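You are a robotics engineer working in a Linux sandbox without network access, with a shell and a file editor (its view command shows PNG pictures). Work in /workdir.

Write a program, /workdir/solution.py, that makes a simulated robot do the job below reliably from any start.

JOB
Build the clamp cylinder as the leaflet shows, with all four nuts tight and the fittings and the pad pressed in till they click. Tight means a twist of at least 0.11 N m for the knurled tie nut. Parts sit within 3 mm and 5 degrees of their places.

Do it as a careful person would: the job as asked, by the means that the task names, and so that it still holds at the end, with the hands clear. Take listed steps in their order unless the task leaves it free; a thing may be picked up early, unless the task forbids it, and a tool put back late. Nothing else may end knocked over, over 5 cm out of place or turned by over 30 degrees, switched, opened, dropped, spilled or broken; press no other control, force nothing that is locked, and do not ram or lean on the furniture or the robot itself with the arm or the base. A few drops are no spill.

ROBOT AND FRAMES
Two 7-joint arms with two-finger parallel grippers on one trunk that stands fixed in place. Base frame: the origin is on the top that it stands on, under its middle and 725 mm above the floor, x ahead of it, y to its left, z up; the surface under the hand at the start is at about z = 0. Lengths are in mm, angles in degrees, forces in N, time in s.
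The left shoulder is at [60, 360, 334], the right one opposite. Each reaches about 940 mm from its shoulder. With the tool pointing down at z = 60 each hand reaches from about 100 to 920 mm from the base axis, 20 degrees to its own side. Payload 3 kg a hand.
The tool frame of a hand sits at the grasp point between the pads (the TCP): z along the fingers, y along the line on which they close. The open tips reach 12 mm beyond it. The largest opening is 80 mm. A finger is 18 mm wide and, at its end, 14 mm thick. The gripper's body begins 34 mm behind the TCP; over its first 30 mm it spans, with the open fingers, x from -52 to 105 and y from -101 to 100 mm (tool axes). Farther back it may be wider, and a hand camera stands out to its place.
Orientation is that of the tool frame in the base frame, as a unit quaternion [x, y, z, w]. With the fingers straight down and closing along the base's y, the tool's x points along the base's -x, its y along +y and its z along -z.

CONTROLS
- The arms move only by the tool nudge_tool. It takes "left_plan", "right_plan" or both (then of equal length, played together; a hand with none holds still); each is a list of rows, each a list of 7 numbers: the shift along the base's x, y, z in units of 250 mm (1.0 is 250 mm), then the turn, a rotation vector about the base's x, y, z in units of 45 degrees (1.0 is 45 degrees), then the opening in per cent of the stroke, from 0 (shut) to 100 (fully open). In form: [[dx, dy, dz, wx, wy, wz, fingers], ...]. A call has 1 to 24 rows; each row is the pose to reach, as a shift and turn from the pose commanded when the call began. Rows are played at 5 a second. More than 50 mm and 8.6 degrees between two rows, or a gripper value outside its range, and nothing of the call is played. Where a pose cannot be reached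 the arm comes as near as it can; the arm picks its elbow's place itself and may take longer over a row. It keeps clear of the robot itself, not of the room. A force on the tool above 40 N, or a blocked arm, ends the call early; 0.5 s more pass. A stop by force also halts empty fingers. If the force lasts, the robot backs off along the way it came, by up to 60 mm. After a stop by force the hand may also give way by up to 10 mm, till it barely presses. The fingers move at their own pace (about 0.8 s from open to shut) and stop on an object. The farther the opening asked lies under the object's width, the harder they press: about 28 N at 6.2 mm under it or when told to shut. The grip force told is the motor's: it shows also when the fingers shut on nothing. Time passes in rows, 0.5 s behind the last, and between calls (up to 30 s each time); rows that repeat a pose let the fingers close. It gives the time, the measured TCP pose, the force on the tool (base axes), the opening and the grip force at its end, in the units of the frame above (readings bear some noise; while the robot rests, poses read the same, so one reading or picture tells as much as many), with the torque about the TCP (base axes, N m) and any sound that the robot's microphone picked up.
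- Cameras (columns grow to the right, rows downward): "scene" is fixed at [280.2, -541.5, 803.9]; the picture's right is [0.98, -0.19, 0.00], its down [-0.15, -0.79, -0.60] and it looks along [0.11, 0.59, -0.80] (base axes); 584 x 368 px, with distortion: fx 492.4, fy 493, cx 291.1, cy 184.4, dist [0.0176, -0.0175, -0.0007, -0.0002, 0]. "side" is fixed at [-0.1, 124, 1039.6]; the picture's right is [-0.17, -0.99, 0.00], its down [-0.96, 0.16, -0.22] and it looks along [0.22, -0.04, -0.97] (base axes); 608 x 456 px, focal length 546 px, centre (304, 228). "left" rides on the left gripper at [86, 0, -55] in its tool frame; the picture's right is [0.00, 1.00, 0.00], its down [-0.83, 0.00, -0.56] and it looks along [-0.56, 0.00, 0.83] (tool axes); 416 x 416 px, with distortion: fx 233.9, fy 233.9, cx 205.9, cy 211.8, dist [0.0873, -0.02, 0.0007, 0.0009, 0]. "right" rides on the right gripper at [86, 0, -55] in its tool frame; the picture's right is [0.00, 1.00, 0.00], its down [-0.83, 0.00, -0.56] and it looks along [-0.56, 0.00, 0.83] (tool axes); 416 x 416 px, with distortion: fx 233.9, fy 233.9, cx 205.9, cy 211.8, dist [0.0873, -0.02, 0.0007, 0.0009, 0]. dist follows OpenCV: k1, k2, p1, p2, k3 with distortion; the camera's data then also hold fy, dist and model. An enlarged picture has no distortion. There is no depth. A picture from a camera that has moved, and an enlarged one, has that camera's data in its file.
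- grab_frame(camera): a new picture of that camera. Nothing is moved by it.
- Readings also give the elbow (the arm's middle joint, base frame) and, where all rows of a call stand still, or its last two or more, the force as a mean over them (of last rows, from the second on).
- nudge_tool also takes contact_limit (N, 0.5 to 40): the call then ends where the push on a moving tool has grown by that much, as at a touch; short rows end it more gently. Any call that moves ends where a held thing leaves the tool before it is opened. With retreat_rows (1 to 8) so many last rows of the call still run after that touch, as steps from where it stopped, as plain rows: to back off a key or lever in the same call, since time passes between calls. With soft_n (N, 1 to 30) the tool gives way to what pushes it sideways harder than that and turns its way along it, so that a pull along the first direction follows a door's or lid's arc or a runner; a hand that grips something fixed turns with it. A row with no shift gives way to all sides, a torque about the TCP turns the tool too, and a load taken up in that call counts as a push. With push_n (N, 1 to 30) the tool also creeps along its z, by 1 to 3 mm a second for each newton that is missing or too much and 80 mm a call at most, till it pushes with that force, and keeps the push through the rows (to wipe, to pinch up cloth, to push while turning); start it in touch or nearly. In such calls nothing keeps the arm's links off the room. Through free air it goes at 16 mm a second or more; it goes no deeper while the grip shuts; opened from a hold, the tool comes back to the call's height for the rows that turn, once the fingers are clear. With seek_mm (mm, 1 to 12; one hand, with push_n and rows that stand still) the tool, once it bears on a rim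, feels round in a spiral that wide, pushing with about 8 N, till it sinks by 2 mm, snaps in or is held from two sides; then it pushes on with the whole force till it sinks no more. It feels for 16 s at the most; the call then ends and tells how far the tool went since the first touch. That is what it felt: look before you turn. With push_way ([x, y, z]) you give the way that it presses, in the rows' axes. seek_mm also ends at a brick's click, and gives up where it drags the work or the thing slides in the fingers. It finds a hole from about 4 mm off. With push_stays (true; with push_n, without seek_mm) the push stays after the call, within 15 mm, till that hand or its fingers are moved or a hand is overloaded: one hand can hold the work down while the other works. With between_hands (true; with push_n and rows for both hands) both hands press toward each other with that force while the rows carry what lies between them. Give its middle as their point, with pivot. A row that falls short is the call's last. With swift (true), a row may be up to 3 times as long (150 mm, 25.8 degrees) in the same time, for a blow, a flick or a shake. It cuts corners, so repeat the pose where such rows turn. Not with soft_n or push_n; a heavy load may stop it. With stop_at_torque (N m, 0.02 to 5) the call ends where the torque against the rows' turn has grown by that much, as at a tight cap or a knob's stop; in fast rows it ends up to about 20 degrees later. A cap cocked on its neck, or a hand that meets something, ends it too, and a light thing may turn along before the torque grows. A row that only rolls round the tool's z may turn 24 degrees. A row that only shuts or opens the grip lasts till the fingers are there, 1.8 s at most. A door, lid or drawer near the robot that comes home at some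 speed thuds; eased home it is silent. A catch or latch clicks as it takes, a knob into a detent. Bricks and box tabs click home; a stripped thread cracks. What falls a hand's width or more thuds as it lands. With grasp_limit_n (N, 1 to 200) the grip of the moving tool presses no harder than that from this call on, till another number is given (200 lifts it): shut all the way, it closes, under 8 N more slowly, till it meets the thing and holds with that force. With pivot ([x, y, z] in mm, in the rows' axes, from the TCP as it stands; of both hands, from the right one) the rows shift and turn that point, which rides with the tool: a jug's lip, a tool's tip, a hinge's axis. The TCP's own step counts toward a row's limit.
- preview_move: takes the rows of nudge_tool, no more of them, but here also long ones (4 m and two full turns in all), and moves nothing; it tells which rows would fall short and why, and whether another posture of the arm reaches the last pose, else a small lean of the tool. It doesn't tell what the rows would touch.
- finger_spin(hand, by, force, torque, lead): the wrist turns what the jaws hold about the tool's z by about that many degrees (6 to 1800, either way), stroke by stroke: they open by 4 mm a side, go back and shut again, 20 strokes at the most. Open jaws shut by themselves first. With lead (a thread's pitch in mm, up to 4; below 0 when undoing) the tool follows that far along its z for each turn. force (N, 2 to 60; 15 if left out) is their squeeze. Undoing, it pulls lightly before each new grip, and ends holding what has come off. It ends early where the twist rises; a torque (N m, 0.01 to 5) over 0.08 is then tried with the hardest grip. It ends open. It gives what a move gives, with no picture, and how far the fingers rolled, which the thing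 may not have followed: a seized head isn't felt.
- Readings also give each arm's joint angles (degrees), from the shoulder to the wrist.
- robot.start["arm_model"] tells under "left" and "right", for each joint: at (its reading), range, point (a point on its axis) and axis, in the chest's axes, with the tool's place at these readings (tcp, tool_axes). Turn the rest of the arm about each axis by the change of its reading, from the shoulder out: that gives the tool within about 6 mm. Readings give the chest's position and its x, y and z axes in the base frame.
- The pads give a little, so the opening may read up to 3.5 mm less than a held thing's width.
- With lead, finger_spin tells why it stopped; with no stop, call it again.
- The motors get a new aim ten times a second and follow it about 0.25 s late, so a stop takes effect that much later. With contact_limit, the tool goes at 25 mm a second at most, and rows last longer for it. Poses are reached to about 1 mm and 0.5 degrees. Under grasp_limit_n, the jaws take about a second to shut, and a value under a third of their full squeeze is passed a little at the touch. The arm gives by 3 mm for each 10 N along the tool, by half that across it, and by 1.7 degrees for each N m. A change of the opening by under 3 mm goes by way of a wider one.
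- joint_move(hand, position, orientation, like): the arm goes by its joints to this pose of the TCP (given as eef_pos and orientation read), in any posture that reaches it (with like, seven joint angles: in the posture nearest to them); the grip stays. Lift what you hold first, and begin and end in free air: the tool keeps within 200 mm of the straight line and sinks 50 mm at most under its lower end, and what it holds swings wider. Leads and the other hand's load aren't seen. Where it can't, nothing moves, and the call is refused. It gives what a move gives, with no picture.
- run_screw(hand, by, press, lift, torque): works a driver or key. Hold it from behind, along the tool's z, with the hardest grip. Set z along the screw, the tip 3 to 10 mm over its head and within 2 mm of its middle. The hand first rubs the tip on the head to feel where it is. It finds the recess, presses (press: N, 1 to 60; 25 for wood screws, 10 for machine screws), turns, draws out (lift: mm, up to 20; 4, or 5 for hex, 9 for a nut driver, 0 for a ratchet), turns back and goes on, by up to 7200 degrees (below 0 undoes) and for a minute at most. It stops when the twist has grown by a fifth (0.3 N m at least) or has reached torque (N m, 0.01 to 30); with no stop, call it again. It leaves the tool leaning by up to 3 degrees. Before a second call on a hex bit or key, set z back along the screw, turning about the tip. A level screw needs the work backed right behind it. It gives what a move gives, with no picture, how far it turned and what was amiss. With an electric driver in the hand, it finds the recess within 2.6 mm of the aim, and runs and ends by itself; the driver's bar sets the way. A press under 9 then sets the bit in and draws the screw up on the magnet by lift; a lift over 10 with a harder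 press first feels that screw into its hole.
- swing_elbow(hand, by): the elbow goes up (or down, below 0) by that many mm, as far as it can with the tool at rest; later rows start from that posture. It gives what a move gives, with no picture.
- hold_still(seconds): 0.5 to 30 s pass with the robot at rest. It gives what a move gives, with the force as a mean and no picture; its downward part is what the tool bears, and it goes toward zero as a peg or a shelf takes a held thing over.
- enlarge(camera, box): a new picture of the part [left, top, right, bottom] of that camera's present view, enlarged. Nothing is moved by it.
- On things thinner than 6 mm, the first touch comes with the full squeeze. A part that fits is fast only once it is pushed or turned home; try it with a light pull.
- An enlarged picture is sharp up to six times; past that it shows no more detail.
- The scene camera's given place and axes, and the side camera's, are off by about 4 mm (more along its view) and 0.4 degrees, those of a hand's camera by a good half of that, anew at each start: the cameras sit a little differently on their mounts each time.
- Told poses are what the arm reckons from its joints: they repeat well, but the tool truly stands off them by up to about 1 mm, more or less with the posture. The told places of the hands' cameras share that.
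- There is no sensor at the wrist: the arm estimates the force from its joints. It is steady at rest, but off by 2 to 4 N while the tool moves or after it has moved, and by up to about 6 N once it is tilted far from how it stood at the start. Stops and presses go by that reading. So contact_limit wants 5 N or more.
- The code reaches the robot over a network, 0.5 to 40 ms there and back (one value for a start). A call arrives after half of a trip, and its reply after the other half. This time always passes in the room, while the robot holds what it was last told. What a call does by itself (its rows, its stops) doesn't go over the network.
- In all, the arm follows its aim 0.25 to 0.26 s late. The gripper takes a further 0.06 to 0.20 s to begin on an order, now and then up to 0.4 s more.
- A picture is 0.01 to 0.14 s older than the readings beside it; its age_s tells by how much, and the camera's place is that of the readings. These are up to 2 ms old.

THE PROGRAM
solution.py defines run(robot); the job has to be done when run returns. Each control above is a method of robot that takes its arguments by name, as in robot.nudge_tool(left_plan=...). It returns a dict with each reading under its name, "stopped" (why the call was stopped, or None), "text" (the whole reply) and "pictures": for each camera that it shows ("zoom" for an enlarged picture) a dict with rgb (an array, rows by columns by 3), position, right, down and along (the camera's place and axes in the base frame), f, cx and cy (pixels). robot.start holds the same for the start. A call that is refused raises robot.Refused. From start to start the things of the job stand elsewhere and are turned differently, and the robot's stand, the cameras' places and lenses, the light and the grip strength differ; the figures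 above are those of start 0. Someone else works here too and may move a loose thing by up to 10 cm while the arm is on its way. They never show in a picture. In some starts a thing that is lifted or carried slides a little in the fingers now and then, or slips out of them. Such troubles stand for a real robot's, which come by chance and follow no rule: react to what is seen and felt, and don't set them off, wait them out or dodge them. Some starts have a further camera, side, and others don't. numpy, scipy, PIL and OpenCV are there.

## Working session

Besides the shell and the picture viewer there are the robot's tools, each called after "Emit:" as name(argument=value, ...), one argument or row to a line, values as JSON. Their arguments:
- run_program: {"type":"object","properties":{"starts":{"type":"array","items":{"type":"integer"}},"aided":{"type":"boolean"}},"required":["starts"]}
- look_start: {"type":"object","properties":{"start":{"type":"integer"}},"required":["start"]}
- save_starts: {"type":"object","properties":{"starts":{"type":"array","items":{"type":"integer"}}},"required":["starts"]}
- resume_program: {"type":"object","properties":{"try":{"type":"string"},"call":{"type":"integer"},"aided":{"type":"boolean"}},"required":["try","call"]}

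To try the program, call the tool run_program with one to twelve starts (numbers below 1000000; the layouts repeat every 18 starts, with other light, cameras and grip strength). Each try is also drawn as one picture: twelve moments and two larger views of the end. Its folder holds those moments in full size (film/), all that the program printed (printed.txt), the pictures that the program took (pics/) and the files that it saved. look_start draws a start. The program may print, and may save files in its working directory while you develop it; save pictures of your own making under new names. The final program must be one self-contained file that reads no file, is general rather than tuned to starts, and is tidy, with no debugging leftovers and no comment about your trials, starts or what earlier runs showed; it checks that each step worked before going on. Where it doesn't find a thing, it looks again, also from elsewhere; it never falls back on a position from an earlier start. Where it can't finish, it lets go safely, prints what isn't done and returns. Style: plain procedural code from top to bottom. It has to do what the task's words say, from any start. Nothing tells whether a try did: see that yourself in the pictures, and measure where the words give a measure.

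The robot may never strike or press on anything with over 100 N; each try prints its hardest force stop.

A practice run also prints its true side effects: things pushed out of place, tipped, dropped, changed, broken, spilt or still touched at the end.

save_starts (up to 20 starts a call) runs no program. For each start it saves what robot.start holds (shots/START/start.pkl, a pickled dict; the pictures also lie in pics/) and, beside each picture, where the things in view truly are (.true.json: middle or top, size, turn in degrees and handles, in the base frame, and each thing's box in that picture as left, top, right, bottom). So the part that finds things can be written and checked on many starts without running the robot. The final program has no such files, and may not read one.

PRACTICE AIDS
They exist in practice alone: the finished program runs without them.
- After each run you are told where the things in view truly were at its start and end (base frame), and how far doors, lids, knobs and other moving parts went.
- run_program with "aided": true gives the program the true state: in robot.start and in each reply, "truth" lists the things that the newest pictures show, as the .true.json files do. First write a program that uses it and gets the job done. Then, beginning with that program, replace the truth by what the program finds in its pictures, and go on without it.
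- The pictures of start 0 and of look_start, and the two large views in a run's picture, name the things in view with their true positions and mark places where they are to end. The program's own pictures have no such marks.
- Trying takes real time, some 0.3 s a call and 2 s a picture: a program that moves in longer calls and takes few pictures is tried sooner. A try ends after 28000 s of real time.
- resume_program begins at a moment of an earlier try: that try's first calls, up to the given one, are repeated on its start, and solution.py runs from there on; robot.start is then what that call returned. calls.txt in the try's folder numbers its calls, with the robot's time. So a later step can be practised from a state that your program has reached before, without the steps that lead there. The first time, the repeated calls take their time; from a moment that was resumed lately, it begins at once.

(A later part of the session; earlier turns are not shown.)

```bash
cd /workdir && cat dev/ed.py && cat src/10_shapes.py src/20_robot.py src/25_arm.py src/30_vision.py
```

```text
import re
def sub(path,old,new):
    p='/workdir/src/'+path;s=open(p).read()
    assert s.count(old)==1,(path,s.count(old),old[:60])
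    open(p,'w').write(s.replace(old,new))
def func(path,name,new):
    p='/workdir/src/'+path;s=open(p).read()
    m=re.search(r'^def %s\(.*?(?=^\S|\Z)'%name,s,re.S|re.M) if False else re.search(r'^def %s\(.*\n(?:(?:[ ].*)?\n)*'%name,s,re.M)
    assert m,name
    open(p,'w').write(s[:m.start()]+(new.strip('\n')+'\n\n\n' if new.strip() else '')+s[m.end():])
"""Builds the clamp cylinder as its leaflet shows.

Lengths are in mm, angles in degrees, forces in N. A pose is a 4 x 4 matrix in the base frame.
Parts are found by fitting their outlines to pictures of the hand cameras.
"""
import itertools

import cv2
import numpy as np
from scipy.spatial.transform import Rotation


class Setback(Exception):
    """Something went amiss, and the step can be begun again."""


class NotDone(Exception):
    """A step that cannot be finished."""


# ---------------------------------------------------------------- poses

def shift(x=0.0, y=0.0, z=0.0):
    pose = np.eye(4)
    pose[:3, 3] = x, y, z
    return pose


def turn(x=0.0, y=0.0, z=0.0):
    pose = np.eye(4)
    pose[:3, :3] = cv2.Rodrigues(np.radians([x, y, z]))[0]
    return pose


def inverse(pose):
    return np.linalg.inv(pose)


def apply(pose, points):
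    return np.asarray(points) @ pose[:3, :3].T + pose[:3, 3]


def displaced(pose, step):
    """The pose shifted by step[:3] and turned about its own origin by step[3:]."""
    result = turn(*step[3:]) @ pose
    result[:3, 3] = pose[:3, 3] + step[:3]
    return result


def step_between(start, end):
    spin = Rotation.from_matrix(end[:3, :3] @ start[:3, :3].T).as_rotvec(degrees=True)
    return np.r_[end[:3, 3] - start[:3, 3], spin]


def length(vector):
    return np.linalg.norm(vector, axis=-1)


def wrapped(angle):
    return (angle + 180) % 360 - 180


def heading(pose):
    """Turn about the vertical, of a part or of the tool, taken from its y axis."""
    return np.degrees(np.arctan2(-pose[0, 1], pose[1, 1]))


def lean(pose):
    return np.degrees(np.arccos(np.clip(pose[2, 2], -1, 1)))


def pointing_down(yaw=0.0, tilt=0.0):
    """Tool orientation; a tilt above 0 raises the camera's side of the hand."""
    return turn(z=yaw) @ turn(y=180 + tilt)


# ---------------------------------------------------------------- shapes

def cylinder(radius, low, high, colour, bore=0.0, bevel=0.6, at=(0, 0)):
    return {"round": True, "middle": np.array([*at, (low + high) / 2]), "colour": colour,
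            "half": np.array([radius, radius, (high - low) / 2]), "bore": bore, "bevel": bevel,
            "holes": [(0, 0, bore)] if bore else []}


def block(xs, ys, zs, colour, bevel=0.0, holes=()):
    spans = np.array([xs, ys, zs], float)
    middle = spans.mean(axis=1)
    return {"round": False, "middle": middle, "colour": colour, "bevel": bevel,
            "half": abs(spans[:, 1] - spans[:, 0]) / 2,
            "holes": [(x - middle[0], y - middle[1], r) for x, y, r in holes]}


def fitting(colour):
    return [cylinder(7.45, 22, 31, colour, bore=2.9), cylinder(7.4, 10, 22, "metal", bevel=0.1),
            cylinder(3.9, 0, 10, "yellow")]


TIE_RODS = [(21, 21), (-21, -21), (21, -21), (-21, 21)]
PORT = 50.0
SHAPES = {
    "foot": [block((-70, 70), (-45, 45), (0, 12), "blue", 1.0),
             block((-62, -29), (-12, 12), (12, 30), "metal", 0.6, [(-PORT, 0, 4.5)]),
             block((-29, 29), (-29, 29), (12, 30), "metal", 1.2),
             cylinder(19.3, 30, 40, "metal", bevel=1.2)]
            + [cylinder(2.85, 30, 119, "metal", bevel=1.0, at=rod) for rod in TIE_RODS],
    "gasket": [cylinder(24.5, 0, 4, "red", bore=20.5)],
    "barrel": [cylinder(22.9, 0, 60, "metal", bore=20.1)],
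    "piston": [cylinder(19.4, 0, 15, "yellow", bevel=1.0), cylinder(5.8, 15, 100, "metal", bevel=1.2)],
    "buffer ring": [cylinder(13.95, 0, 10, "yellow", bore=6.35)],
    "head": [block((-29, 29), (-29, 29), (4, 19.8), "metal", 0.6,
                   [(0, 0, 9.65)] + [(*rod, 3.75) for rod in TIE_RODS]),
             block((29, 62), (-12, 12), (4, 19.8), "metal", 0.6, [(PORT, 0, 4.5)]),
             cylinder(19.3, 0, 4, "metal", bore=9.65)],
    "bush": [cylinder(12.4, 12, 22, "yellow", bore=6.4), cylinder(8.9, 0, 12, "yellow", bore=6.4)],
    "nut": [cylinder(7.7, 0, 14, "black", bore=3.2, bevel=0.9)],
    "red fitting": fitting("red"),
    "blue fitting": fitting("cyan"),
    "pad": [dict(cylinder(12.95, 0, 18, "black", bevel=1.4), socket=6.3)],
    "fitting block": [block((-70, 70), (-22, 22), (0, 20), "wood", 0.6)],
    "gasket rest": [block((-30, 30), (-30, 30), (0, 2), "metal", 0.3)]
                   + [block((side * 20, side * 26), (-12, 12), (2, 12), "metal", 0.8) for side in (-1, 1)],
    "leaflet": [block((0, 322), (-212, 212), (-160, 0), "paper")],
}
RINGS = ("gasket", "barrel", "buffer ring", "nut")
HAND_BODY = [block((-22, 22), (-101, 101), (-105, -34), "metal"), block((-52, -22), (-16, 16), (-80, -40), "metal"),
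             block((-28, 28), (-90, 90), (-160, -105), "metal"), cylinder(47, -275, -105, "metal"),
             block((73, 108), (-22, 22), (-83, -50), "black"), block((22, 90), (-12, 12), (-102, -70), "black")]
POST = [cylinder(51, 0, 48, "black"), cylinder(44, 48, 90, "black"), block((-115, 79), (-26, 26), (0, 112), "black"),
        cylinder(20, 112, 800, "black")]
ARM_BASE = [block((-155, 38), (-97, 97), (0, 20), "paper"), cylinder(86, 0, 60, "paper", at=(-8, 0)),
            cylinder(76, 60, 110, "paper", at=(-5, 0)), cylinder(63, 110, 400, "paper")]
BASE_GUARD = [cylinder(101, 0, 136, "paper"), cylinder(87, 136, 400, "paper")]
FARTHEST = 735.0
WALL = [block((FARTHEST, FARTHEST + 200), (-900, 900), (0, 1000), "paper")]


def finger_shape(width):
    """Both fingers in the tool frame, as a staircase of blocks."""
    steps = [(9, -1.5, 14.5, -5, 12), (10, 8, 19, -13, -5), (10.5, 12, 24, -22, -13), (11, 10, 25, -34, -22)]
    return [block((-x, x), (side * (width / 2 + inner), side * (width / 2 + outer)), (back, front), "black", 2.0)
            for x, inner, outer, back, front in steps for side in (-1, 1)]


def moved(shape, by):
    return [dict(solid, middle=solid["middle"] + by) for solid in shape]


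def corners(shape):
    signs = np.array(list(itertools.product((-1, 1), repeat=3)))
    return np.vstack([solid["middle"] + signs * solid["half"] for solid in shape])


def height_of(kind):
    return corners(SHAPES[kind])[:, 2].max()


def distance_to(shape, pose, points):
    """Signed distance from points to a shape at a pose."""
    local = (points - pose[:3, 3]) @ pose[:3, :3]
    nearest = np.full(local.shape[:-1], np.inf)
    for solid in shape:
        x, y, z = (abs(local[..., i] - solid["middle"][i]) for i in range(3))
        if solid["round"]:
            r = np.sqrt(x * x + y * y)
            gaps = [np.maximum(r - solid["half"][0], solid["bore"] - r if solid["bore"] else -np.inf)]
        else:
            gaps = [x - solid["half"][0], y - solid["half"][1]]
        gaps = np.array(gaps + [z - solid["half"][2]])
        outside = np.sqrt((np.maximum(gaps, 0) ** 2).sum(axis=0))
        nearest = np.minimum(nearest, outside + np.minimum(gaps.max(axis=0), 0))
    return nearest


def line(start, end, spacing):
    """Edge samples: rows of a point and the edge's direction there."""
    start, way = np.asarray(start, float), np.subtract(end, start)
    count = max(2, int(length(way) / spacing))
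    share = (np.arange(count)[:, None] + 0.5) / count
    return np.hstack([start + share * way, np.tile(way / length(way), (count, 1))])


def circle(x, y, z, radius, spacing):
    angle = np.linspace(0, 2 * np.pi, max(10, int(6.3 * radius / spacing)), endpoint=False)
    cos, sin = np.cos(angle), np.sin(angle)
    return np.stack([x + radius * cos, y + radius * sin, z + 0 * cos, -sin, cos, 0 * cos], axis=1)


def solid_edges(solid, eye, spacing):
    """The rims, edges and side outlines of a solid, as seen from eye."""
    x, y, z = solid["half"] - solid["bevel"] / 2
    eye = eye - solid["middle"]
    edges = [circle(hx, hy, np.copysign(z, eye[2]), r, spacing / 1.5) for hx, hy, r in solid["holes"]]
    if "socket" in solid:
        edges.append(circle(0, 0, -z, solid["socket"], spacing))
    if solid["round"]:
        radius = solid["half"][0]
        edges += [circle(0, 0, level, x, spacing) for level in (-z, z)]
        if length(eye[:2]) > 1.5 * radius:
            spread = np.arccos(radius / length(eye[:2]))
            for angle in np.arctan2(eye[1], eye[0]) + np.array([-spread, spread]):
                at = radius * np.cos(angle), radius * np.sin(angle)
                slant = max(length(eye[:2]) / length(eye), 0.2)
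                edges.append(line((*at, -z), (*at, z), spacing / slant))
    else:
        for a, b in itertools.product((-1, 1), repeat=2):
            edges += [line((-x, a * y, b * z), (x, a * y, b * z), spacing),
                      line((a * x, -y, b * z), (a * x, y, b * z), spacing),
                      line((a * x, b * y, -z), (a * x, b * y, z), 1.5 * spacing)]
    return np.vstack(edges) + np.r_[solid["middle"], 0, 0, 0]


def rim_points(shape, spacing):
    return np.vstack([solid_edges(solid, solid["middle"], spacing) for solid in shape])[:, :3]


def on_table(kind, slant):
    """A part's pose when it is slanted from upright and just touches the table. The head keeps its lug up."""
    pose = turn(y=-slant if kind == "head" else slant)
    return shift(z=0.3 * (slant > 0) - (slant > 0) * apply(pose, rim_points(SHAPES[kind], 2))[:, 2].min()) @ pose


def resting_poses(kind):
    """The ways in which a part can rest on the table, upright first."""
    slants = {"foot": [], "fitting block": [], "gasket": [], "piston": [99.1], "bush": [74, 90, 180]}
    return [on_table(kind, slant) for slant in [0] + slants.get(kind, [90] if kind in RINGS else [90, 180])]


def in_sight(points, eye, covers):
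    """Which points no cover, a pair of shape and pose, hides from eye."""
    rays = eye - points
    reach = np.r_[1.0, 2.0, 3.2, 4.5, 6.0, np.arange(8.0, 170.0, 3.0)]
    samples = points[:, None] + reach[:, None] * (rays / length(rays)[:, None])[:, None]
    seen = np.ones(len(points), bool)
    for shape, pose in covers:
        depth = distance_to(shape, pose, samples[seen])
        seen[seen] = (depth > np.where(reach < 7, -0.65, 0.0)).all(axis=1)
    return seen


def outline(shape, pose, eye, covers=()):
    """Samples of the edges of a shape that show from eye, in the base frame."""
    spacing = np.clip(max(solid["half"][0] for solid in shape) / 12, 0.9, 3.0)
    edges = np.vstack([solid_edges(solid, apply(inverse(pose), eye), spacing) for solid in shape])
    edges = np.hstack([apply(pose, edges[:, :3]), edges[:, 3:] @ pose[:3, :3].T])
    return edges[in_sight(edges[:, :3], eye, [(shape, pose), *covers])]


# ---------------------------------------------------------------- the robot

HANDS = ("left", "right")
OPEN = 80.0
STRAIGHT_ELBOW = 32.0
CAMERA = shift(85.9, 0, -54.35) @ turn(y=-34.17) @ turn(z=90)


def ask(cell, control, **arguments):
    try:
        return getattr(cell["robot"], control)(**arguments)
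    except cell["robot"].Refused as refusal:
        raise Setback(f"the robot refused {control}: {refusal}") from refusal


def call(cell, control, **arguments):
    """Runs a control that moves the robot and keeps its readings."""
    reading = cell["reading"] = ask(cell, control, **arguments)
    cell["heard"] += " " + str(reading.get("heard") or "")
    return reading


def tool_pose(cell, hand):
    pose = shift(*cell["reading"][hand + "_eef_pos"])
    pose[:3, :3] = Rotation.from_quat(cell["reading"][hand + "_orientation"]).as_matrix()
    return pose


def width(cell, hand):
    return cell["reading"][hand + "_width"]


def twist(cell, hand):
    return cell["reading"][hand + "_moment"][2]


def joints(cell, hand):
    return np.array(cell["reading"][hand + "_joint angles"])


def row(step, opening):
    step = np.r_[step, 0, 0, 0][:6]
    return [float(v) for v in (*step[:3] / 250, *step[3:] / 45, np.clip(100 * opening / OPEN, 0, 100))]


def play(cell, hand, steps, **options):
    """One call through steps that all count from the present pose; the grip stays."""
    rows = [row(step, cell["opening"][hand]) for step in steps]
    return call(cell, "nudge_tool", **{hand + "_plan": rows}, **options)


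def nudge(cell, hand, step, pace=20.0, rest=0, **options):
    """A straight move by step, at most pace mm a row, with rest still rows after it."""
    step = np.r_[step, 0, 0, 0][:6]
    count = int(np.clip(np.ceil(max(length(step[:3]) / pace, length(step[3:]) / 7)), 1, 24 - rest))
    return play(cell, hand, [step * min(i + 1, count) / count for i in range(count + rest)], **options)


def set_fingers(cell, hand, opening, rows=1, **options):
    cell["opening"][hand] = opening
    return play(cell, hand, [np.zeros(3)] * rows, **options)


def read_arm(start, hand):
    """The arm's joint axes and its tool pose at the start, in the base frame."""
    model = {key: np.array(value, float) for key, value in start["arm_model"][hand].items()}
    chest = shift(*start["chest position"])
    chest[:3, :3] = np.transpose(start["chest axes"])
    tool = shift(*model["tcp"])
    tool[:3, :3] = model["tool_axes"].T
    return {"at": model["at"], "range": model["range"], "point": apply(chest, model["point"]),
            "axis": model["axis"] @ chest[:3, :3].T / length(model["axis"])[:, None], "tool": chest @ tool}


def arm_at(arm, postures):
    """Tool poses, joint points and joint axes for rows of seven joint angles."""
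    chain = np.tile(np.eye(4), (len(postures), 1, 1))
    points, axes = [], []
    for point, axis, angles in zip(arm["point"], arm["axis"], (postures - arm["at"]).T):
        points.append(chain[:, :3, :3] @ point + chain[:, :3, 3])
        axes.append(chain[:, :3, :3] @ axis)
        joint = np.tile(np.eye(4), (len(postures), 1, 1))
        joint[:, :3, :3] = Rotation.from_rotvec(angles[:, None] * axis, degrees=True).as_matrix()
        joint[:, :3, 3] = point - joint[:, :3, :3] @ point
        chain = chain @ joint
    return chain @ arm["tool"], np.stack(points, axis=1), np.stack(axes, axis=1)


def postures_for(arm, tools):
    """Joint angles with the elbow upright for tool poses, and how many degrees each keeps from its limits."""
    tools = np.asarray(tools)
    away = tools[:, :2, 3] - 207 * tools[:, :2, 2] - arm["point"][0, :2]
    bearing = np.degrees(np.arctan2(away[:, 1], away[:, 0]))
    yaw = np.degrees(np.arctan2(-tools[:, 0, 1], tools[:, 1, 1]))
    sense = np.sign(arm["axis"][0, 2])
    postures = np.tile([0.0, 10, 0, 125, 0, 45, 0], (len(tools), 1))
    postures[:, 0], postures[:, 6] = sense * bearing, sense * (bearing - yaw)
    for _ in range(16):
        reached, points, axes = arm_at(arm, postures)
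        spin = Rotation.from_matrix(tools[:, :3, :3] @ reached[:, :3, :3].transpose(0, 2, 1)).as_rotvec()
        error = np.hstack([tools[:, :3, 3] - reached[:, :3, 3], 300 * spin])
        slopes = np.concatenate([np.cross(axes, reached[:, None, :3, 3] - points), 300 * axes], axis=2)
        slopes[:, 2] = 0
        change = np.linalg.solve(slopes @ slopes.transpose(0, 2, 1) + 200 * np.eye(7), slopes @ error[..., None])[..., 0]
        postures += np.degrees(change / np.maximum(1, 2.5 * abs(change).max(axis=1, keepdims=True)))
    middle = arm["range"].mean(axis=1)
    postures = middle + wrapped(postures - middle)
    spare = np.minimum(postures - arm["range"][:, 0], arm["range"][:, 1] - postures).min(axis=1)
    spare = np.minimum(spare, postures[:, 3] - STRAIGHT_ELBOW)
    return postures, np.where(length(error) < 1, spare, -90.0)


# ---------------------------------------------------------------- pictures

def camera_pose(picture):
    pose = shift(*picture["position"])
    axes = np.array([picture["right"], picture["down"], picture["along"]]).T
    pose[:3, :3] = Rotation.from_matrix(axes).as_matrix()
    return pose


def take_view(cell, hand, box):
    """An enlarged picture of a hand's camera with its geometry, and what of the hand and its load covers it."""
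    picture = ask(cell, "enlarge", camera=hand, box=[int(round(v)) for v in box])["pictures"]["zoom"]
    tool = camera_pose(picture) @ inverse(CAMERA)
    held = cell["held"][hand]
    return {"rgb": picture["rgb"].astype(np.float32), "f": picture["f"], "tool": tool,
            "centre": np.array([picture["cx"], picture["cy"]]) - 0.5, "camera": tool @ cell["mount"][hand],
            "hand": [(finger_shape(width(cell, hand)) + HAND_BODY[:1], tool)],
            "load": [(SHAPES[held["kind"]], tool @ held["pose"])] if held else [],
            "table": cell["table colour"].get(hand)}


def whole_view(cell, hand, tool):
    """The hand camera's geometry at a tool pose, without a picture."""
    lens = cell["lens"][hand]
    return {"camera": tool @ cell["mount"][hand], "f": lens["f"], "rgb": lens["rgb"],
            "centre": np.array([lens["cx"], lens["cy"]])}


def look_at(cell, hand, points, margin):
    """A picture enlarged so that it shows these points with a margin round them."""
    whole = whole_view(cell, hand, tool_pose(cell, hand))
    size = np.array(whole["rgb"].shape[1::-1])
    around = np.reshape(points, (-1, 1, 3)) + margin * np.vstack([np.eye(3), -np.eye(3)])
    pixels = np.clip(project(whole, around.reshape(-1, 3)), 0, size)
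    half = np.clip(np.ptp(pixels, axis=0).max() / 2, size.min() / 12, size.min() / 2)
    middle = np.clip((pixels.min(axis=0) + pixels.max(axis=0)) / 2, half, size - half)
    return take_view(cell, hand, [*middle - half, *middle + half])


def eye_of(view):
    return view["camera"][:3, 3]


def project(view, points):
    local = (points - eye_of(view)) @ view["camera"][:3, :3]
    return view["centre"] + view["f"] * local[..., :2] / np.maximum(local[..., 2:], 1.0)


def on_level(view, pixels, height):
    """Where the rays through pixels meet a level plane."""
    flat = (np.asarray(pixels) - view["centre"]) / view["f"]
    rays = flat @ view["camera"][:3, :2].T + view["camera"][:3, 2]
    return eye_of(view) + rays * (height - eye_of(view)[2]) / np.minimum(rays[..., 2:], -0.05)


def pixels_per_mm(view, point):
    return view["f"] / max((point - eye_of(view)) @ view["camera"][:3, 2], 20.0)


def in_frame(view, pixels, margin=2):
    return ((pixels > margin) & (pixels < np.array(view["rgb"].shape[1::-1]) - 1 - margin)).all(axis=-1)


def sample(image, pixels):
    """Image values at a two-dimensional array of pixel places."""
    return cv2.remap(image, pixels.astype(np.float32), None, cv2.INTER_LINEAR, borderMode=cv2.BORDER_REPLICATE)


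def blurred(view, blur):
    key = "blurred", round(blur, 1)
    if key not in view:
        view[key] = cv2.GaussianBlur(view["rgb"], (0, 0), key[1])
    return view[key]


# ---------------------------------------------------------------- fitting outlines

ON_TABLE = (20, 20, 0, 0, 0, 20)


def edge_pixels(view, edges):
    """Where edge samples lie in the picture, and the direction across each."""
    pixels = project(view, edges[:, :3])
    along = project(view, edges[:, :3] + 0.01 * edges[:, 3:]) - pixels
    return pixels, along[:, ::-1] * [1, -1] / (length(along)[:, None] + 1e-12)


def edge_strength(view, pixels, across, blur):
    """From 0 to 1: how clearly an edge of the expected direction runs through each pixel."""
    image = blurred(view, blur)

    def change(way):
        return length(sample(image, pixels + blur * way) - sample(image, pixels - blur * way))

    excess = np.maximum(change(across) - 2 * change(across[..., ::-1] * [1, -1]) - 1.0, 0)
    return excess / (excess + 6.0) * in_frame(view, pixels)


def slide_to_edges(view, edges, reach, axes=np.eye(3)[:2]):
    """The shift along two axes, within reach, that lays the edges best on those of the picture, and its score."""
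    edges = edges[::max(1, len(edges) // 120)]
    scale = pixels_per_mm(view, edges[:, :3].mean(axis=0))
    across = edge_pixels(view, edges)[1]
    pitch = max(reach / 10, 1 / scale)
    ticks = np.arange(-np.ceil(reach / pitch), np.ceil(reach / pitch) + 1) * pitch
    shifts = np.array(list(itertools.product(ticks, ticks))) @ axes
    pixels = project(view, edges[:, :3] + shifts[:, None])
    scores = edge_strength(view, pixels, across, max(1.0, round(1.4 * pitch * scale) / 2)).mean(axis=1)
    return shifts[scores.argmax()], scores.max()


def nearest_edges(view, edges, window):
    """For each edge sample: pixels across to the clearest edge nearby, and a weight."""
    pixels, across = edge_pixels(view, edges)
    ticks = np.arange(-window - 1, window + 1.01, 0.25)
    profile = sample(blurred(view, 1.0), pixels[:, None] + ticks[:, None] * across[:, None])
    slope, ticks = length(profile[:, 8:] - profile[:, :-8]), ticks[4:-4]
    best = (slope * np.exp(-0.5 * (ticks / window) ** 2)).argmax(axis=1)
    near = np.clip(best[:, None] + np.arange(-6, 7), 0, len(ticks) - 1)
    peak = np.take_along_axis(slope, near, axis=1)
    top = peak.max(axis=1)
    mass = np.maximum(peak - 0.7 * top[:, None], 1e-9)
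    usable = in_frame(view, pixels) & (best > 0) & (best < len(ticks) - 1)
    return (mass * ticks[near]).sum(axis=1) / mass.sum(axis=1), usable * np.clip((top - 4) / 25, 0, 1)


def settle_on_edges(seen, pose, freedom, windows=(6, 4, 3, 2, 2)):
    """Moves a pose till its edges lie on those of the pictures.

    seen holds pairs of a view and edge samples that ride with the pose; freedom tells how far
    the pose may be off along and about the base axes.
    """
    freedom = np.diag(freedom) if np.ndim(freedom) == 1 else freedom
    origin, total = pose[:3, 3], np.zeros(6)
    for window in windows:
        normal, pull = np.eye(6), -total
        step = freedom @ total
        spin = turn(*step[3:])[:3, :3]
        for view, edges in seen:
            if len(edges) == 0:
                continue
            arms = (edges[:, :3] - origin) @ spin.T
            edges = np.hstack([origin + step[:3] + arms, edges[:, 3:] @ spin.T])
            miss, weight = nearest_edges(view, edges, window)
            pixels, across = edge_pixels(view, edges)
            motions = list(np.eye(3)) + [np.radians(np.cross(axis, arms)) for axis in np.eye(3)]
            slopes = np.array([((project(view, edges[:, :3] + 0.01 * motion) - pixels) * across).sum(axis=1)
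                               for motion in motions]).T @ freedom * 100
            weight = 0.3 * weight / (1 + (2 * miss / window) ** 2) ** 2
            normal, pull = normal + (slopes.T * weight) @ slopes, pull + slopes.T @ (weight * miss)
        total = total + np.linalg.solve(normal, pull)
    return displaced(pose, freedom @ total)


def support(view, edges):
    """From 0 to 1: how well the picture bears these edges out."""
    if len(edges) < 8:
        return 0.0
    pixels, across = edge_pixels(view, edges)
    blur = max(1.0, 0.2 * pixels_per_mm(view, edges[0, :3]))
    strength = edge_strength(view, pixels[None], across, blur)
    return float(strength.sum() / max(in_frame(view, pixels).sum(), 0.6 * len(edges)))


def fit_shape(view, shape, pose, reach, freedom=ON_TABLE, covers=(), axes=np.eye(3)[:2]):
    """The pose near a guess at which a shape fits the picture, and the support for it."""
    edges = outline(shape, pose, eye_of(view), covers)
    if len(edges) < 8:
        return pose, 0.0
    if reach:
        pose = shift(*slide_to_edges(view, edges, reach, axes)[0]) @ pose
        edges = outline(shape, pose, eye_of(view), covers)
    wide = np.clip(0.8 * pixels_per_mm(view, pose[:3, 3]), 3, 8)
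    for windows in ((wide, wide, wide, 0.7 * wide), (0.7 * wide, 0.6 * wide, 0.5 * wide, 0.5 * wide)):
        pose = settle_on_edges([(view, edges)], pose, freedom, windows)
        edges = outline(shape, pose, eye_of(view), covers)
    return pose, support(view, edges)


def fit_in_views(views, shape, pose, freedom, covers=()):
    """The pose, very near a guess, that suits several pictures at once."""
    seen = [(view, outline(shape, pose, eye_of(view), [*view["hand"], *view["load"], *covers])) for view in views]
    return settle_on_edges(seen, pose, freedom, (8, 8, 6, 4, 3, 3))


def pad_edges(side, opening):
    """The clearest edges of one finger's pad, in the tool frame."""
    ends = [((9, 0, 10.55), (9, 7.5, 10.55)), ((9, 9.5, 9), (9, 9.45, -4)), ((9, 14.37, 8), (9, 14.37, -3)),
            ((-9, 0.5, -4.45), (-9, 7.5, -4.45)), ((8, 8.6, -4.45), (-8, 8.6, -4.45))]
    return np.vstack([line(*[(x, side * (opening / 2 + y), z) for x, y, z in pair], 0.6) for pair in ends])


def calibrate_camera(cell, hand):
    """Finds how the camera sits on the hand from where it sees the open fingers."""
    pads = [pad_edges(side, width(cell, hand)) for side in (-1, 1)]
    views = [dict(look_at(cell, hand, apply(tool_pose(cell, hand), edges[:, :3]), 9), camera=CAMERA)
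             for edges in pads]
    slides = [slide_to_edges(view, edges, 8, CAMERA[:3, :2].T)[0] for view, edges in zip(views, pads)]
    apart = 2 * pads[1][:, 1].mean()
    first = np.mean(slides, axis=0)
    ray = np.vstack(pads)[:, :3].mean(axis=0) + first - CAMERA[:3, 3]
    first += ray * (apart / (apart + slides[1][1] - slides[0][1]) - 1)
    seen = [(view, edges + np.r_[first, 0, 0, 0]) for view, edges in zip(views, pads)]
    seeming = settle_on_edges(seen, shift(*first), (3, 3, 3, 0.2, 0, 0.2), (8, 8, 6, 4, 3, 3))
    mount = inverse(seeming) @ CAMERA
    if min(support(dict(view, camera=mount), edges) for view, edges in zip(views, pads)) > 0.2:
        cell["mount"][hand] = mount
```

```bash
cd /workdir && cat src/40_finding.py src/50_moving.py
```

```text
# ---------------------------------------------------------------- finding things

WELL_SEEN, CLEARLY_SEEN = 0.42, 0.56
STANDS = ("foot", "fitting block", "gasket rest")
LEAFLET_SLOPE = turn(y=-55.6)


def colour_mask(view, colour):
    """The pixels of one colour, judged against the table's. Metal shows by its edges alone."""
    tone = np.log((blurred(view, 0.8) + 4) / (view["table"] + 4))
    red, yellow, light = tone[..., 0] - tone[..., 1], tone[..., 1] - tone[..., 2], tone.mean(axis=2)
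    plain = (abs(red) < 0.2) & (abs(yellow + 0.05) < 0.27)
    if colour == "metal":
        light = cv2.GaussianBlur(light, (0, 0), max(0.7, view["f"] / 700))
        contrast = cv2.morphologyEx(light, cv2.MORPH_GRADIENT, np.ones((3 + 2 * int(view["f"] / 600),) * 2))
        return plain & (contrast > 0.11)
    return {"red": (red > 0.28) & (yellow < 0.1),
            "cyan": red < -0.33,
            "blue": yellow < -0.28,
            "yellow": yellow > 0.24,
            "wood": (red > 0.07) & (yellow > 0.05) & (yellow < 0.4),
            "black": plain & (light < np.median(light) - 0.42)}[colour]


def patches(view, colour):
    """Patches of a colour: the middle in pixels, its place at half a part's height and its radius."""
    mask = colour_mask(view, colour).astype(np.uint8)
    mask = cv2.morphologyEx(mask, cv2.MORPH_CLOSE, np.ones((5, 5) if colour in ("metal", "blue") else (3, 3)))
    found = []
    for contour in cv2.findContours(mask, cv2.RETR_LIST, cv2.CHAIN_APPROX_NONE)[0]:
        pixel, radius = cv2.minEnclosingCircle(contour)
        spot = on_level(view, pixel, 12)
        radius = (radius + 0.5) / pixels_per_mm(view, spot)
        if cv2.contourArea(contour, oriented=True) < -4 and 3.5 < radius < 130:
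            found.append((np.array(pixel), spot, radius))
    return sorted(found, key=lambda patch: -patch[2])


def kinds_like(colour, radius):
    """The parts that can show as a patch of this colour and size."""
    return [kind for kind, shape in SHAPES.items() if shape[0]["colour"] == colour and kind != "gasket rest"
            and 0.5 * shape[0]["half"].max() < radius < 1.5 * length(np.ptp(corners(shape), axis=0)) / 2 + 5]


def colour_share(view, kind, pose):
    """How much of a part's first solid shows in its own colour."""
    solid = SHAPES[kind][0]
    if solid["colour"] == "metal":
        return 1.0
    grid = np.array(list(itertools.product(np.linspace(-0.9, 0.9, 9), repeat=3)))
    points = apply(pose, solid["middle"] + grid * solid["half"])
    pixels = project(view, points[distance_to([solid], pose, points) < 0])
    return sample(colour_mask(view, solid["colour"]).astype(np.float32), pixels[None]).mean()


def spun(pose, about, angle):
    return shift(*about) @ turn(z=angle) @ shift(*-about) @ pose


def search_pose(view, shape, guesses, reach, covers):
    """Guesses, each slid to where it fits best, with their scores, the best first."""
    slid = []
    for pose in guesses:
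        edges = outline(shape, pose, eye_of(view), covers)
        step, score = slide_to_edges(view, edges, reach) if len(edges) > 8 else (np.zeros(3), 0)
        slid.append((shift(*step) @ pose, score))
    return sorted(slid, key=lambda pair: -pair[1])


def fit_resting(view, shape, resting, pixel, covers):
    """The best pose and its support for a shape that rests in a given way with its first solid near a pixel."""
    middle = shape[0]["middle"]
    spot = on_level(view, pixel, apply(resting, middle)[2])
    pose = shift(*spot - apply(resting, middle)) @ resting
    reach = 22 if shape[0]["colour"] == "metal" else 5 + shape[0]["half"].max() / 4
    if shape[0]["round"] and abs(resting[2, 2]) > 0.9:
        guesses = search_pose(view, shape, [pose], reach, covers)
    else:
        guesses = search_pose(view, shape, [spun(pose, spot, a) for a in range(0, 360, 15)], reach, covers)[:2]
        guesses += [(spun(pose, apply(pose, middle), 180), score) for pose, score in guesses]
        for step in (5, 1.7):
            guesses = [search_pose(view, shape, [spun(pose, apply(pose, middle), a) for a in (-step, 0, step)],
                                   reach * step / 10, covers)[0] for pose, _ in guesses]
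    return max((fit_shape(view, shape, pose, 3, covers=covers) for pose, _ in guesses), key=lambda pair: pair[1])


def evidence(view, shape, pose, borne_out, covers):
    """Grows with the length of the edges that a fit explains, so that fuller explanations win."""
    edges = outline(shape, pose, eye_of(view), covers)
    cells = np.round(project(view, edges[:, :3]) / (3 * pixels_per_mm(view, pose[:3, 3])))
    return (borne_out - 0.3) * len(np.unique(cells, axis=0))


def levels_under(cell, view, pixel):
    """The heights of the known surfaces on which a part that shows at a pixel may lie."""
    tops = [(solid["middle"][2] + solid["half"][2], solid, thing["pose"]) for thing in cell["things"]
            if thing["kind"] in STANDS for solid in shape_of(cell, thing["kind"]) if not solid["round"]]
    levels = set()
    for top, solid, pose in sorted(tops, key=lambda entry: -entry[0]):
        beyond = (abs(apply(inverse(pose), on_level(view, pixel, top + 7)) - solid["middle"]) - solid["half"])[:2].max()
        if beyond < 4:
            levels.add(top)
        if beyond < -4:
            return levels
    return levels | {0}


def recognise(cell, view, kinds, pixel, levels):
    """The thing of one of these kinds that shows at a pixel, or None."""
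    covers, fits = view["hand"] + view["load"], []
    for on_side in (False, True):
        for kind, level in itertools.product(kinds, levels):
            shape = shape_of(cell, kind)
            for resting in resting_poses(kind):
                if (abs(resting[2, 2]) < 0.9) == on_side:
                    pose, borne_out = fit_resting(view, shape, shift(z=level) @ resting, pixel, covers)
                    if borne_out > WELL_SEEN + 0.05 * on_side and colour_share(view, kind, pose) > 0.2:
                        thing = {"kind": kind, "pose": pose, "support": borne_out}
                        fits.append((evidence(view, shape, pose, borne_out, covers), thing))
        if any(thing["support"] > 0.6 for _, thing in fits):
            break
    return max(fits, key=lambda fit: fit[0])[1] if fits else None


def right_way_round(view, shape, pose, covers):
    """Of the poses that a shape's first block cannot tell apart, the one that suits its second solid best."""
    square = shape[0]["half"][0] == shape[0]["half"][1]
    return max((pose @ turn(z=angle) for angle in range(0, 360, 90 if square else 180)),
               key=lambda pose: support(view, outline(shape[1:2], pose, eye_of(view), [(shape, pose), *covers])))


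def check_heading(cell, hand, thing):
    """Takes a picture that shows on which side the head has its lug, or the foot its port."""
    if thing["kind"] in ("head", "foot") and abs(thing["pose"][2, 2]) > 0.9:
        view = look_at(cell, hand, thing["pose"][:3, 3] + [0, 0, 20], 80)
        thing["pose"] = right_way_round(view, shape_of(cell, thing["kind"]), thing["pose"], view["hand"] + view["load"])


def find_rest(cell, view, pixel):
    """Lists the gasket's rest if the gasket that shows at a pixel lies on it, and tells whether it does."""
    shape, spot = SHAPES["gasket rest"], shift(*on_level(view, pixel, height_of("gasket rest") + 2)[:2])
    covers = view["hand"] + [(SHAPES["gasket"], shift(z=height_of("gasket rest")) @ spot)]
    pose = search_pose(view, shape, [spot @ turn(z=angle) for angle in range(0, 90, 3)], 8, covers)[0][0]
    pose, borne_out = fit_shape(view, shape, pose, 2, covers=covers)
    if borne_out > 0.8 * WELL_SEEN:
        note(cell, {"kind": "gasket rest", "pose": right_way_round(view, shape, pose, covers), "support": borne_out})
    return borne_out > 0.8 * WELL_SEEN


def find_leaflet(view):
    """The leaflet as a thing, from its blue panel and the lines between its panels."""
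    lines = [line((x, -205, 0), (x, 205, 0), 8) for x in (0, 94, 179)]
    lines += [line((8, y, 0), (240, y, 0), 8) for y in (-208, -102, 0, 102, 208)]
    lines, panel = np.vstack(lines), apply(LEAFLET_SLOPE, [42, -153, 0])
    ground = [(42 + x, -153 + y, 0) for x in (-17, 17) for y in (-33, 33)]
    blue = colour_mask(view, "blue").astype(np.float32)
    best = {"kind": "leaflet", "pose": None, "support": 0.0}
    for pixel, _, radius in patches(view, "blue"):
        for yaw in range(-30, 31, 2) if 35 < radius < 85 else ():
            pose = shift(*on_level(view, pixel, panel[2])) @ turn(z=yaw) @ shift(*-panel) @ LEAFLET_SLOPE
            edges = np.hstack([apply(pose, lines[:, :3]), lines[:, 3:] @ pose[:3, :3].T])
            edges = edges[in_frame(view, project(view, edges[:, :3]))]
            if len(edges) > len(lines) / 2:
                step, score = slide_to_edges(view, edges, 20)
                pose = shift(*step) @ pose
                if score > best["support"] and sample(blue, project(view, apply(pose, ground))[None]).min() > 0.4:
                    best.update(pose=pose, support=score)
    return best


def things_of(cell, kind):
    """The listed things of a kind, those that stand and are well seen first."""
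    things = [thing for thing in cell["things"] if thing["kind"] == kind]
    return sorted(things, key=lambda thing: -thing["support"] - 0.3 * abs(thing["pose"][2, 2]))


def lies_about(cell, kind):
    """Whether a thing of this kind is neither built in nor in a hand."""
    used = sum(part["kind"] == kind for part in [*cell["built"], *cell["held"].values()] if part)
    return used < (len(TIE_RODS) if kind == "nut" else 1)


def forget(cell, thing):
    cell["things"] = [other for other in cell["things"] if other is not thing]
    cell["last seen"][thing["kind"]] = thing["pose"][:3, 3]


def note(cell, thing):
    """Lists a thing. Of the large ones only the newest is kept."""
    if thing["kind"] in ("leaflet", *STANDS):
        cell["things"] = [other for other in cell["things"] if other["kind"] != thing["kind"]]
    cell["things"] = cell["things"] + [thing]


def shape_of(cell, kind):
    """A kind's shape; that of the foot takes in the parts built onto it."""
    built = cell["built"] if kind == "foot" else []
    return SHAPES[kind] + [solid for part in built for solid in moved(SHAPES[part["kind"]], part["at"])]


def surroundings(cell, *left_out):
    """Pairs of shape and pose for all that stands on or by the table, the robot's post first."""
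    bases = [(ARM_BASE, shift(*arm["point"][0, :2])) for arm in cell["arm"].values()]
    things = [thing for thing in cell["things"] if all(thing is not other for other in left_out)]
    return [(POST, shift()), (WALL, shift())] + bases + [(shape_of(cell, thing["kind"]), thing["pose"]) for thing in things]


def accounted_for(cell, view, spot, colour, on_stands):
    """Whether the ray to a patch meets the hand or something known. With on_stands, these count by their colour only."""
    stands = [thing for thing in cell["things"] if on_stands and thing["kind"] in STANDS]
    known = [([solid for solid in shape_of(cell, thing["kind"]) if solid["colour"] == colour], thing["pose"])
             for thing in stands] + view["hand"] + view["load"] + surroundings(cell, *stands)
    ray = spot + np.linspace(-0.03, 0.9, 200)[:, None] * (eye_of(view) - spot)
    return any(distance_to([dict(solid, bore=0) for solid in shape], pose, ray).min() < 4 for shape, pose in known)


def still_there(cell, view, thing):
    """False if the picture shows the thing's place well, but not the thing."""
    shape, pose = shape_of(cell, thing["kind"]), thing["pose"]
    covers = view["hand"] + view["load"] + surroundings(cell, thing)
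    points = apply(pose, corners(shape[:1]))
    if not in_frame(view, project(view, points)).all() or in_sight(points, eye_of(view), covers).mean() < 0.7:
        return True
    if shape[0]["colour"] != "metal" and shape[0]["half"][0] < 20:
        return colour_share(view, thing["kind"], pose) > 0.2
    return slide_to_edges(view, outline(shape, pose, eye_of(view)), 3)[1] > 0.27


def examine(cell, hand, spot, kinds):
    """Takes a closer look at a patch and lists what it finds there."""
    size = max(length(np.ptp(corners(SHAPES[kind]), axis=0)) for kind in kinds)
    view = look_at(cell, hand, spot, 12 + 0.6 * size)
    pixel = project(view, spot)
    on_rest = "gasket" in kinds and find_rest(cell, view, pixel)
    thing = recognise(cell, view, kinds, pixel, [height_of("gasket rest")] if on_rest else levels_under(cell, view, pixel))
    if thing:
        check_heading(cell, hand, thing)
        note(cell, thing)


def scan(cell, hand, near=None, wanted=None):
    """Brings the list of things up to date with what a hand's camera sees, or with that near one spot.

    A wanted kind is looked for on top of other things too.
    """
    whole = take_view(cell, hand, [0, 0, *cell["lens"][hand]["rgb"].shape[1::-1]])
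    if whole["table"] is None:
        whole["table"] = cell["table colour"][hand] = np.median(whole["rgb"][:240].reshape(-1, 3), axis=0)
    if near is None:
        leaflet = find_leaflet(whole)
        if leaflet["support"] > max([0.36] + [old["support"] - 0.05 for old in things_of(cell, "leaflet")]):
            note(cell, leaflet)

    def matters(spot):
        within = length(spot[:2] - eye_of(whole)[:2]) < 1.5 * eye_of(whole)[2] and 0 < spot[0] < FARTHEST - 20
        return within and (near is None or length(spot[:2] - near[:2]) < 140)

    for thing in cell["things"]:
        if thing["kind"] not in ("leaflet", "gasket rest") and matters(thing["pose"][:3, 3]):
            if not still_there(cell, whole, thing):
                forget(cell, thing)
    for colour in ("blue", "wood", "red", "cyan", "yellow", "metal", "black"):
        for pixel, spot, radius in patches(whole, colour):
            kinds = [kind for kind in kinds_like(colour, radius) if lies_about(cell, kind)]
            if kinds and matters(spot):
                if not accounted_for(cell, whole, spot, colour, False):
                    examine(cell, hand, spot, kinds)
                elif wanted in kinds and not accounted_for(cell, whole, spot, colour, True):
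                    examine(cell, hand, spot, [wanted])


# ---------------------------------------------------------------- keeping clear

AMPLE = 30.0


def hand_shape(opening):
    return finger_shape(opening) + HAND_BODY


def other_hand(hand):
    return HANDS[hand == "left"]


def gaps(shape, poses, others):
    """For each pose of a shape, how far it keeps from other shapes, up to AMPLE."""
    poses = np.asarray(poses)
    points = rim_points(shape, 9) @ poses[:, :3, :3].transpose(0, 2, 1) + poses[:, None, :3, 3]
    low, high = points.min(axis=1) - AMPLE, points.max(axis=1) + AMPLE
    nearest = np.full(len(poses), AMPLE)
    for other, at in others:
        box = apply(at, corners(other))
        near = ((low < box.max(axis=0)) & (high > box.min(axis=0))).all(axis=1) & (nearest > -3)
        if near.any():
            nearest[near] = np.minimum(nearest[near], distance_to(other, at, points[near]).min(axis=1))
            theirs = apply(at, rim_points(other, max(6, np.ptp(box, axis=0).max() / 25)))
            local = (theirs - poses[near, None, :3, 3]) @ poses[near, :3, :3]
            nearest[near] = np.minimum(nearest[near], distance_to(shape, shift(), local).min(axis=1))
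    return nearest


def lowest(shape, poses):
    """For each pose of a shape, its height over the table."""
    poses = np.asarray(poses)
    return (poses[:, 2, :3] @ rim_points(shape, 3).T).min(axis=1) + poses[:, 2, 3]


def arm_balls(arm, postures):
    """Middles and radii of balls that cover an arm; the first three are at its shoulder."""
    _, points, axes = arm_at(arm, np.asarray(postures))
    shoulder, elbow, wrist = points[:, 1], points[:, 3], points[:, 5]
    inward = -np.sign(arm["point"][0, 1]) * axes[:, 5]
    middles = [shoulder - 70 * axes[:, 1], shoulder + 70 * axes[:, 1], (shoulder + elbow) / 2, elbow,
               (elbow + wrist) / 2 + 35 * inward, wrist, wrist + 78 * inward]
    return np.stack(middles, axis=1), np.array([62, 62, 75, 100, 80, 60, 56])


def arm_obstacles(cell, hand, posture):
    """An arm and its hand as shapes that the other must keep clear of."""
    arm = cell["arm"][hand]
    middles, radii = arm_balls(arm, [posture])
    links = [([cylinder(radius, -radius, radius, "paper")], shift(*middle)) for middle, radius in zip(middles[0], radii)]
    return links + [(hand_shape(OPEN), arm_at(arm, posture[None])[0][0])]


def guarded_zones(cell):
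    """The room round the arms' bases that the robot does not let a hand into."""
    return [(BASE_GUARD, shift(*arm["point"][0, :2])) for arm in cell["arm"].values()]


def room_for_arm(cell, hand, postures, others):
    middles, radii = arm_balls(cell["arm"][hand], postures)
    return np.min([(distance_to(shape, at, middles) - radii)[:, 3:].min(axis=1) for shape, at in others], axis=0)


# ---------------------------------------------------------------- travelling

CRUISING_HEIGHTS = (70, 120, 160, 200, 250, 310, 370, 430)
ARRIVED = 7.0
PARKED = np.array([35.0, -34, -66, 136, -34, 64, 5])


def at_height(pose, height):
    return shift(z=max(0.0, height - pose[2, 3])) @ pose


def straight(start, end, pace):
    """Poses from start, left out, to end."""
    step = step_between(start, end)
    count = int(np.ceil(max(length(step[:3]) / pace, length(step[3:]) / 7.5) - 0.02))
    return [displaced(start, step * (i + 1) / count) for i in range(count)]


def beeline(arm, start, end):
    """Poses on a straight way from start to end, or None if the arm cannot follow it."""
    poses = straight(start, end, 42)
    postures, spare = postures_for(arm, [start] + poses)
    smooth = abs(np.diff(postures, axis=0)).max(initial=0) < 25
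    return poses if smooth and spare.min() >= min(spare[0], 1) else None


def sweep(arm, start, end):
    """Poses from start to end along which all joints turn evenly, or None if either is out of reach."""
    (first, last), spare = postures_for(arm, [start, end])
    for count in range(1, 90) if spare[0] > -20 and spare[1] > 0 else ():
        share = np.linspace(0, 1, count + 1)
        poses = arm_at(arm, first + share[:, None] * (last - first))[0]
        poses[:, 2, 3] = start[2, 3] + share * (end[2, 3] - start[2, 3])
        steps = np.array([step_between(*pair) for pair in zip(poses, poses[1:])])
        if length(steps[:, :3]).max() < 42 and length(steps[:, 3:]).max() < 8:
            return [*poses[1:-1], end]
    return None


def ways(arm, start, goal):
    """Ways that the arm can take: up, across and down, the low and direct ones first."""
    midway = shift(370, 100 * np.sign(arm["point"][0, 1])) @ pointing_down()
    for detour, height, across in itertools.product((0, 1, 2), CRUISING_HEIGHTS, (beeline, sweep)):
        stops = [at_height(pose, height if detour < 2 else 0) for pose in (start, goal)]
        stops[1:1] = [at_height(midway, height)] * (detour > 0)
        legs = [across(arm, *pair) for pair in zip(stops, stops[1:])]
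        if all(leg is not None for leg in legs):
            yield straight(start, stops[0], 25) + sum(legs, []) + straight(stops[-1], goal, 30)


def route(cell, hand, goal):
    """The first way to a goal that leaves the hand and its load enough room, else the roomiest free one, else None."""
    start, held = tool_pose(cell, hand), cell["held"][hand]
    others = surroundings(cell) + arm_obstacles(cell, other_hand(hand), joints(cell, other_hand(hand)))
    shape = hand_shape(max(cell["opening"][hand], width(cell, hand)))

    def room(poses):
        free = np.minimum(gaps(shape, poses, others + guarded_zones(cell)), lowest(shape, poses))
        if held:
            free = np.minimum(free, gaps(SHAPES[held["kind"]], np.asarray(poses) @ held["pose"], others))
        postures, spare = postures_for(cell["arm"][hand], poses)
        return np.minimum(free, np.where(spare > -20, room_for_arm(cell, hand, postures, others[1:]), -1))

    def wanted(poses):
        """Less room will do near the ends of the way."""
        steps = np.array([[step_between(end, pose) for end in (start, goal)] for pose in poses])
        return np.minimum((at_ends - 1 + 0.15 * length(steps[..., [0, 1, 3, 4, 5]])).min(axis=1), 20)

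    at_ends = np.minimum(room([start, goal]), 6)
    best, least_lack = None, 15
    for poses in ways(cell["arm"][hand], start, goal):
        samples = poses + [displaced(a, step_between(a, b) / 2) for a, b in zip([start] + poses, poses)]
        free = room(samples)
        lack = (wanted(samples) - free).max()
        if lack < least_lack - 1 and free.min() > min(at_ends.min() - 1, 3):
            best, least_lack = poses, lack
        if least_lack < 1:
            break
    return best


def follow(cell, hand, poses):
    """Plays poses as rows; False if the robot was stopped."""
    while poses:
        start = tool_pose(cell, hand)
        poses = straight(start, poses[0], 44)[:-1] + poses
        if play(cell, hand, [step_between(start, pose) for pose in poses[:24]])["stopped"]:
            return False
        poses = poses[24:]
    return True


def is_at(cell, hand, pose, within=3.0):
    step = step_between(tool_pose(cell, hand), pose)
    return length(step[:3]) < within and length(step[3:]) < within / 2


def straighten_arm(cell, hand, goal, posture=None):
    """Brings the arm to a pose nearby in a posture, by default that with the elbow upright, if it is in another."""
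    posture = postures_for(cell["arm"][hand], [goal])[0][0] if posture is None else posture
    if not is_at(cell, hand, goal, ARRIVED) or abs(joints(cell, hand) - posture).max() > 25:
        try:
            call(cell, "joint_move", hand=hand, position=goal[:3, 3].tolist(), like=posture.tolist(),
                 orientation=Rotation.from_matrix(goal[:3, :3]).as_quat().tolist())
        except Setback:
            elbows = arm_at(cell["arm"][hand], np.array([joints(cell, hand), posture]))[1][:, 3, 2]
            if elbows[1] > elbows[0] + 5:
                call(cell, "swing_elbow", hand=hand, by=float(elbows[1] - elbows[0]))


def travel(cell, hand, goal, posture=None):
    """Takes a hand to a pose in free air."""
    if is_at(cell, hand, goal, ARRIVED):
        return
    if is_parked(cell, hand):
        straighten_arm(cell, hand, tool_pose(cell, hand))
    poses = route(cell, hand, goal)
    if poses and not follow(cell, hand, poses):
        raise Setback("the hand was stopped on its way")
    if poses and is_at(cell, hand, goal, 80):
        straighten_arm(cell, hand, goal, posture)
    if not is_at(cell, hand, goal, ARRIVED):
        cell["unreached"].append((hand, goal))
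        raise Setback("the hand has no way to its goal")


def move_to(cell, hand, goal, pace=20.0, **options):
    """A short straight move."""
    return nudge(cell, hand, step_between(tool_pose(cell, hand), goal), pace, **options)


def parking_pose(cell, hand):
    return arm_at(cell["arm"][hand], PARKED[None])[0][0]


def is_parked(cell, hand):
    return is_at(cell, hand, parking_pose(cell, hand), ARRIVED)


def take_over(cell, hand):
    """Gets the other arm out of this hand's way, with the narrow side of its shoulder toward the table."""
    travel(cell, other_hand(hand), parking_pose(cell, other_hand(hand)), PARKED)
```

```bash
cd /workdir && sed -n 1,45p src/60_grasping.py
```

```text
# ---------------------------------------------------------------- searching

LOOKOUTS = [("left", 470, 300, 390, 0, 34), ("right", 470, -200, 390, 0, 34), ("right", 560, -20, 380, 0, 12),
            ("right", 330, -30, 260, 0, 25), ("left", 370, 470, 330, 0, 25), ("right", 520, -330, 330, -30, 5),
            ("left", 330, 170, 260, -40, 10), ("right", 380, -150, 240, 60, 5)]


def search(cell, found):
    """Looks over the table from one lookout after another till found() holds."""
    for hand, x, y, z, yaw, tilt in LOOKOUTS:
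        if found():
            return True
        try:
            if length(tool_pose(cell, other_hand(hand))[:2, 3] - [x, y]) < 450 or cell["built"]:
                take_over(cell, hand)
            travel(cell, hand, shift(x, y, z) @ pointing_down(yaw, tilt))
            scan(cell, hand)
        except Setback:
            continue
    return found()


def find(cell, kind):
    if not search(cell, lambda: things_of(cell, kind)):
        raise NotDone(f"the {kind} is nowhere to be seen")
    return things_of(cell, kind)[0]


# ---------------------------------------------------------------- choosing a grasp

GRIPS = {  # height of the fingertips over the part's bottom, its width there, the hardest squeeze
    "foot": (101, 65.1, 200), "gasket": (0.4, 49.0, 3), "barrel": (46, 45.8, 200), "piston": (81, 11.6, 200),
    "buffer ring": (2, 27.9, 10), "head": (7, 58.0, 200), "bush": (13.5, 24.8, 200), "nut": (2.5, 15.4, 200),
    "red fitting": (14, 14.9, 200), "blue fitting": (14, 14.9, 200), "pad": (5, 25.9, 200),
}
FINGER_ROOM = 12.0


def grasp(kind, tilt, aside=0.0):
    """The tool's pose in a part's frame, tilted from the part's axis and set aside from it toward the wrist."""
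    slant = np.radians(tilt)
    height = GRIPS[kind][0] + 4 + 3 * abs(np.cos(slant)) + 5 * abs(np.sin(slant))
    if abs(tilt) > 100:
        height = height_of(kind) - 15
    return shift(np.sign(tilt) * aside, 0, height) @ pointing_down(0, tilt) @ shift(z=-5)
```

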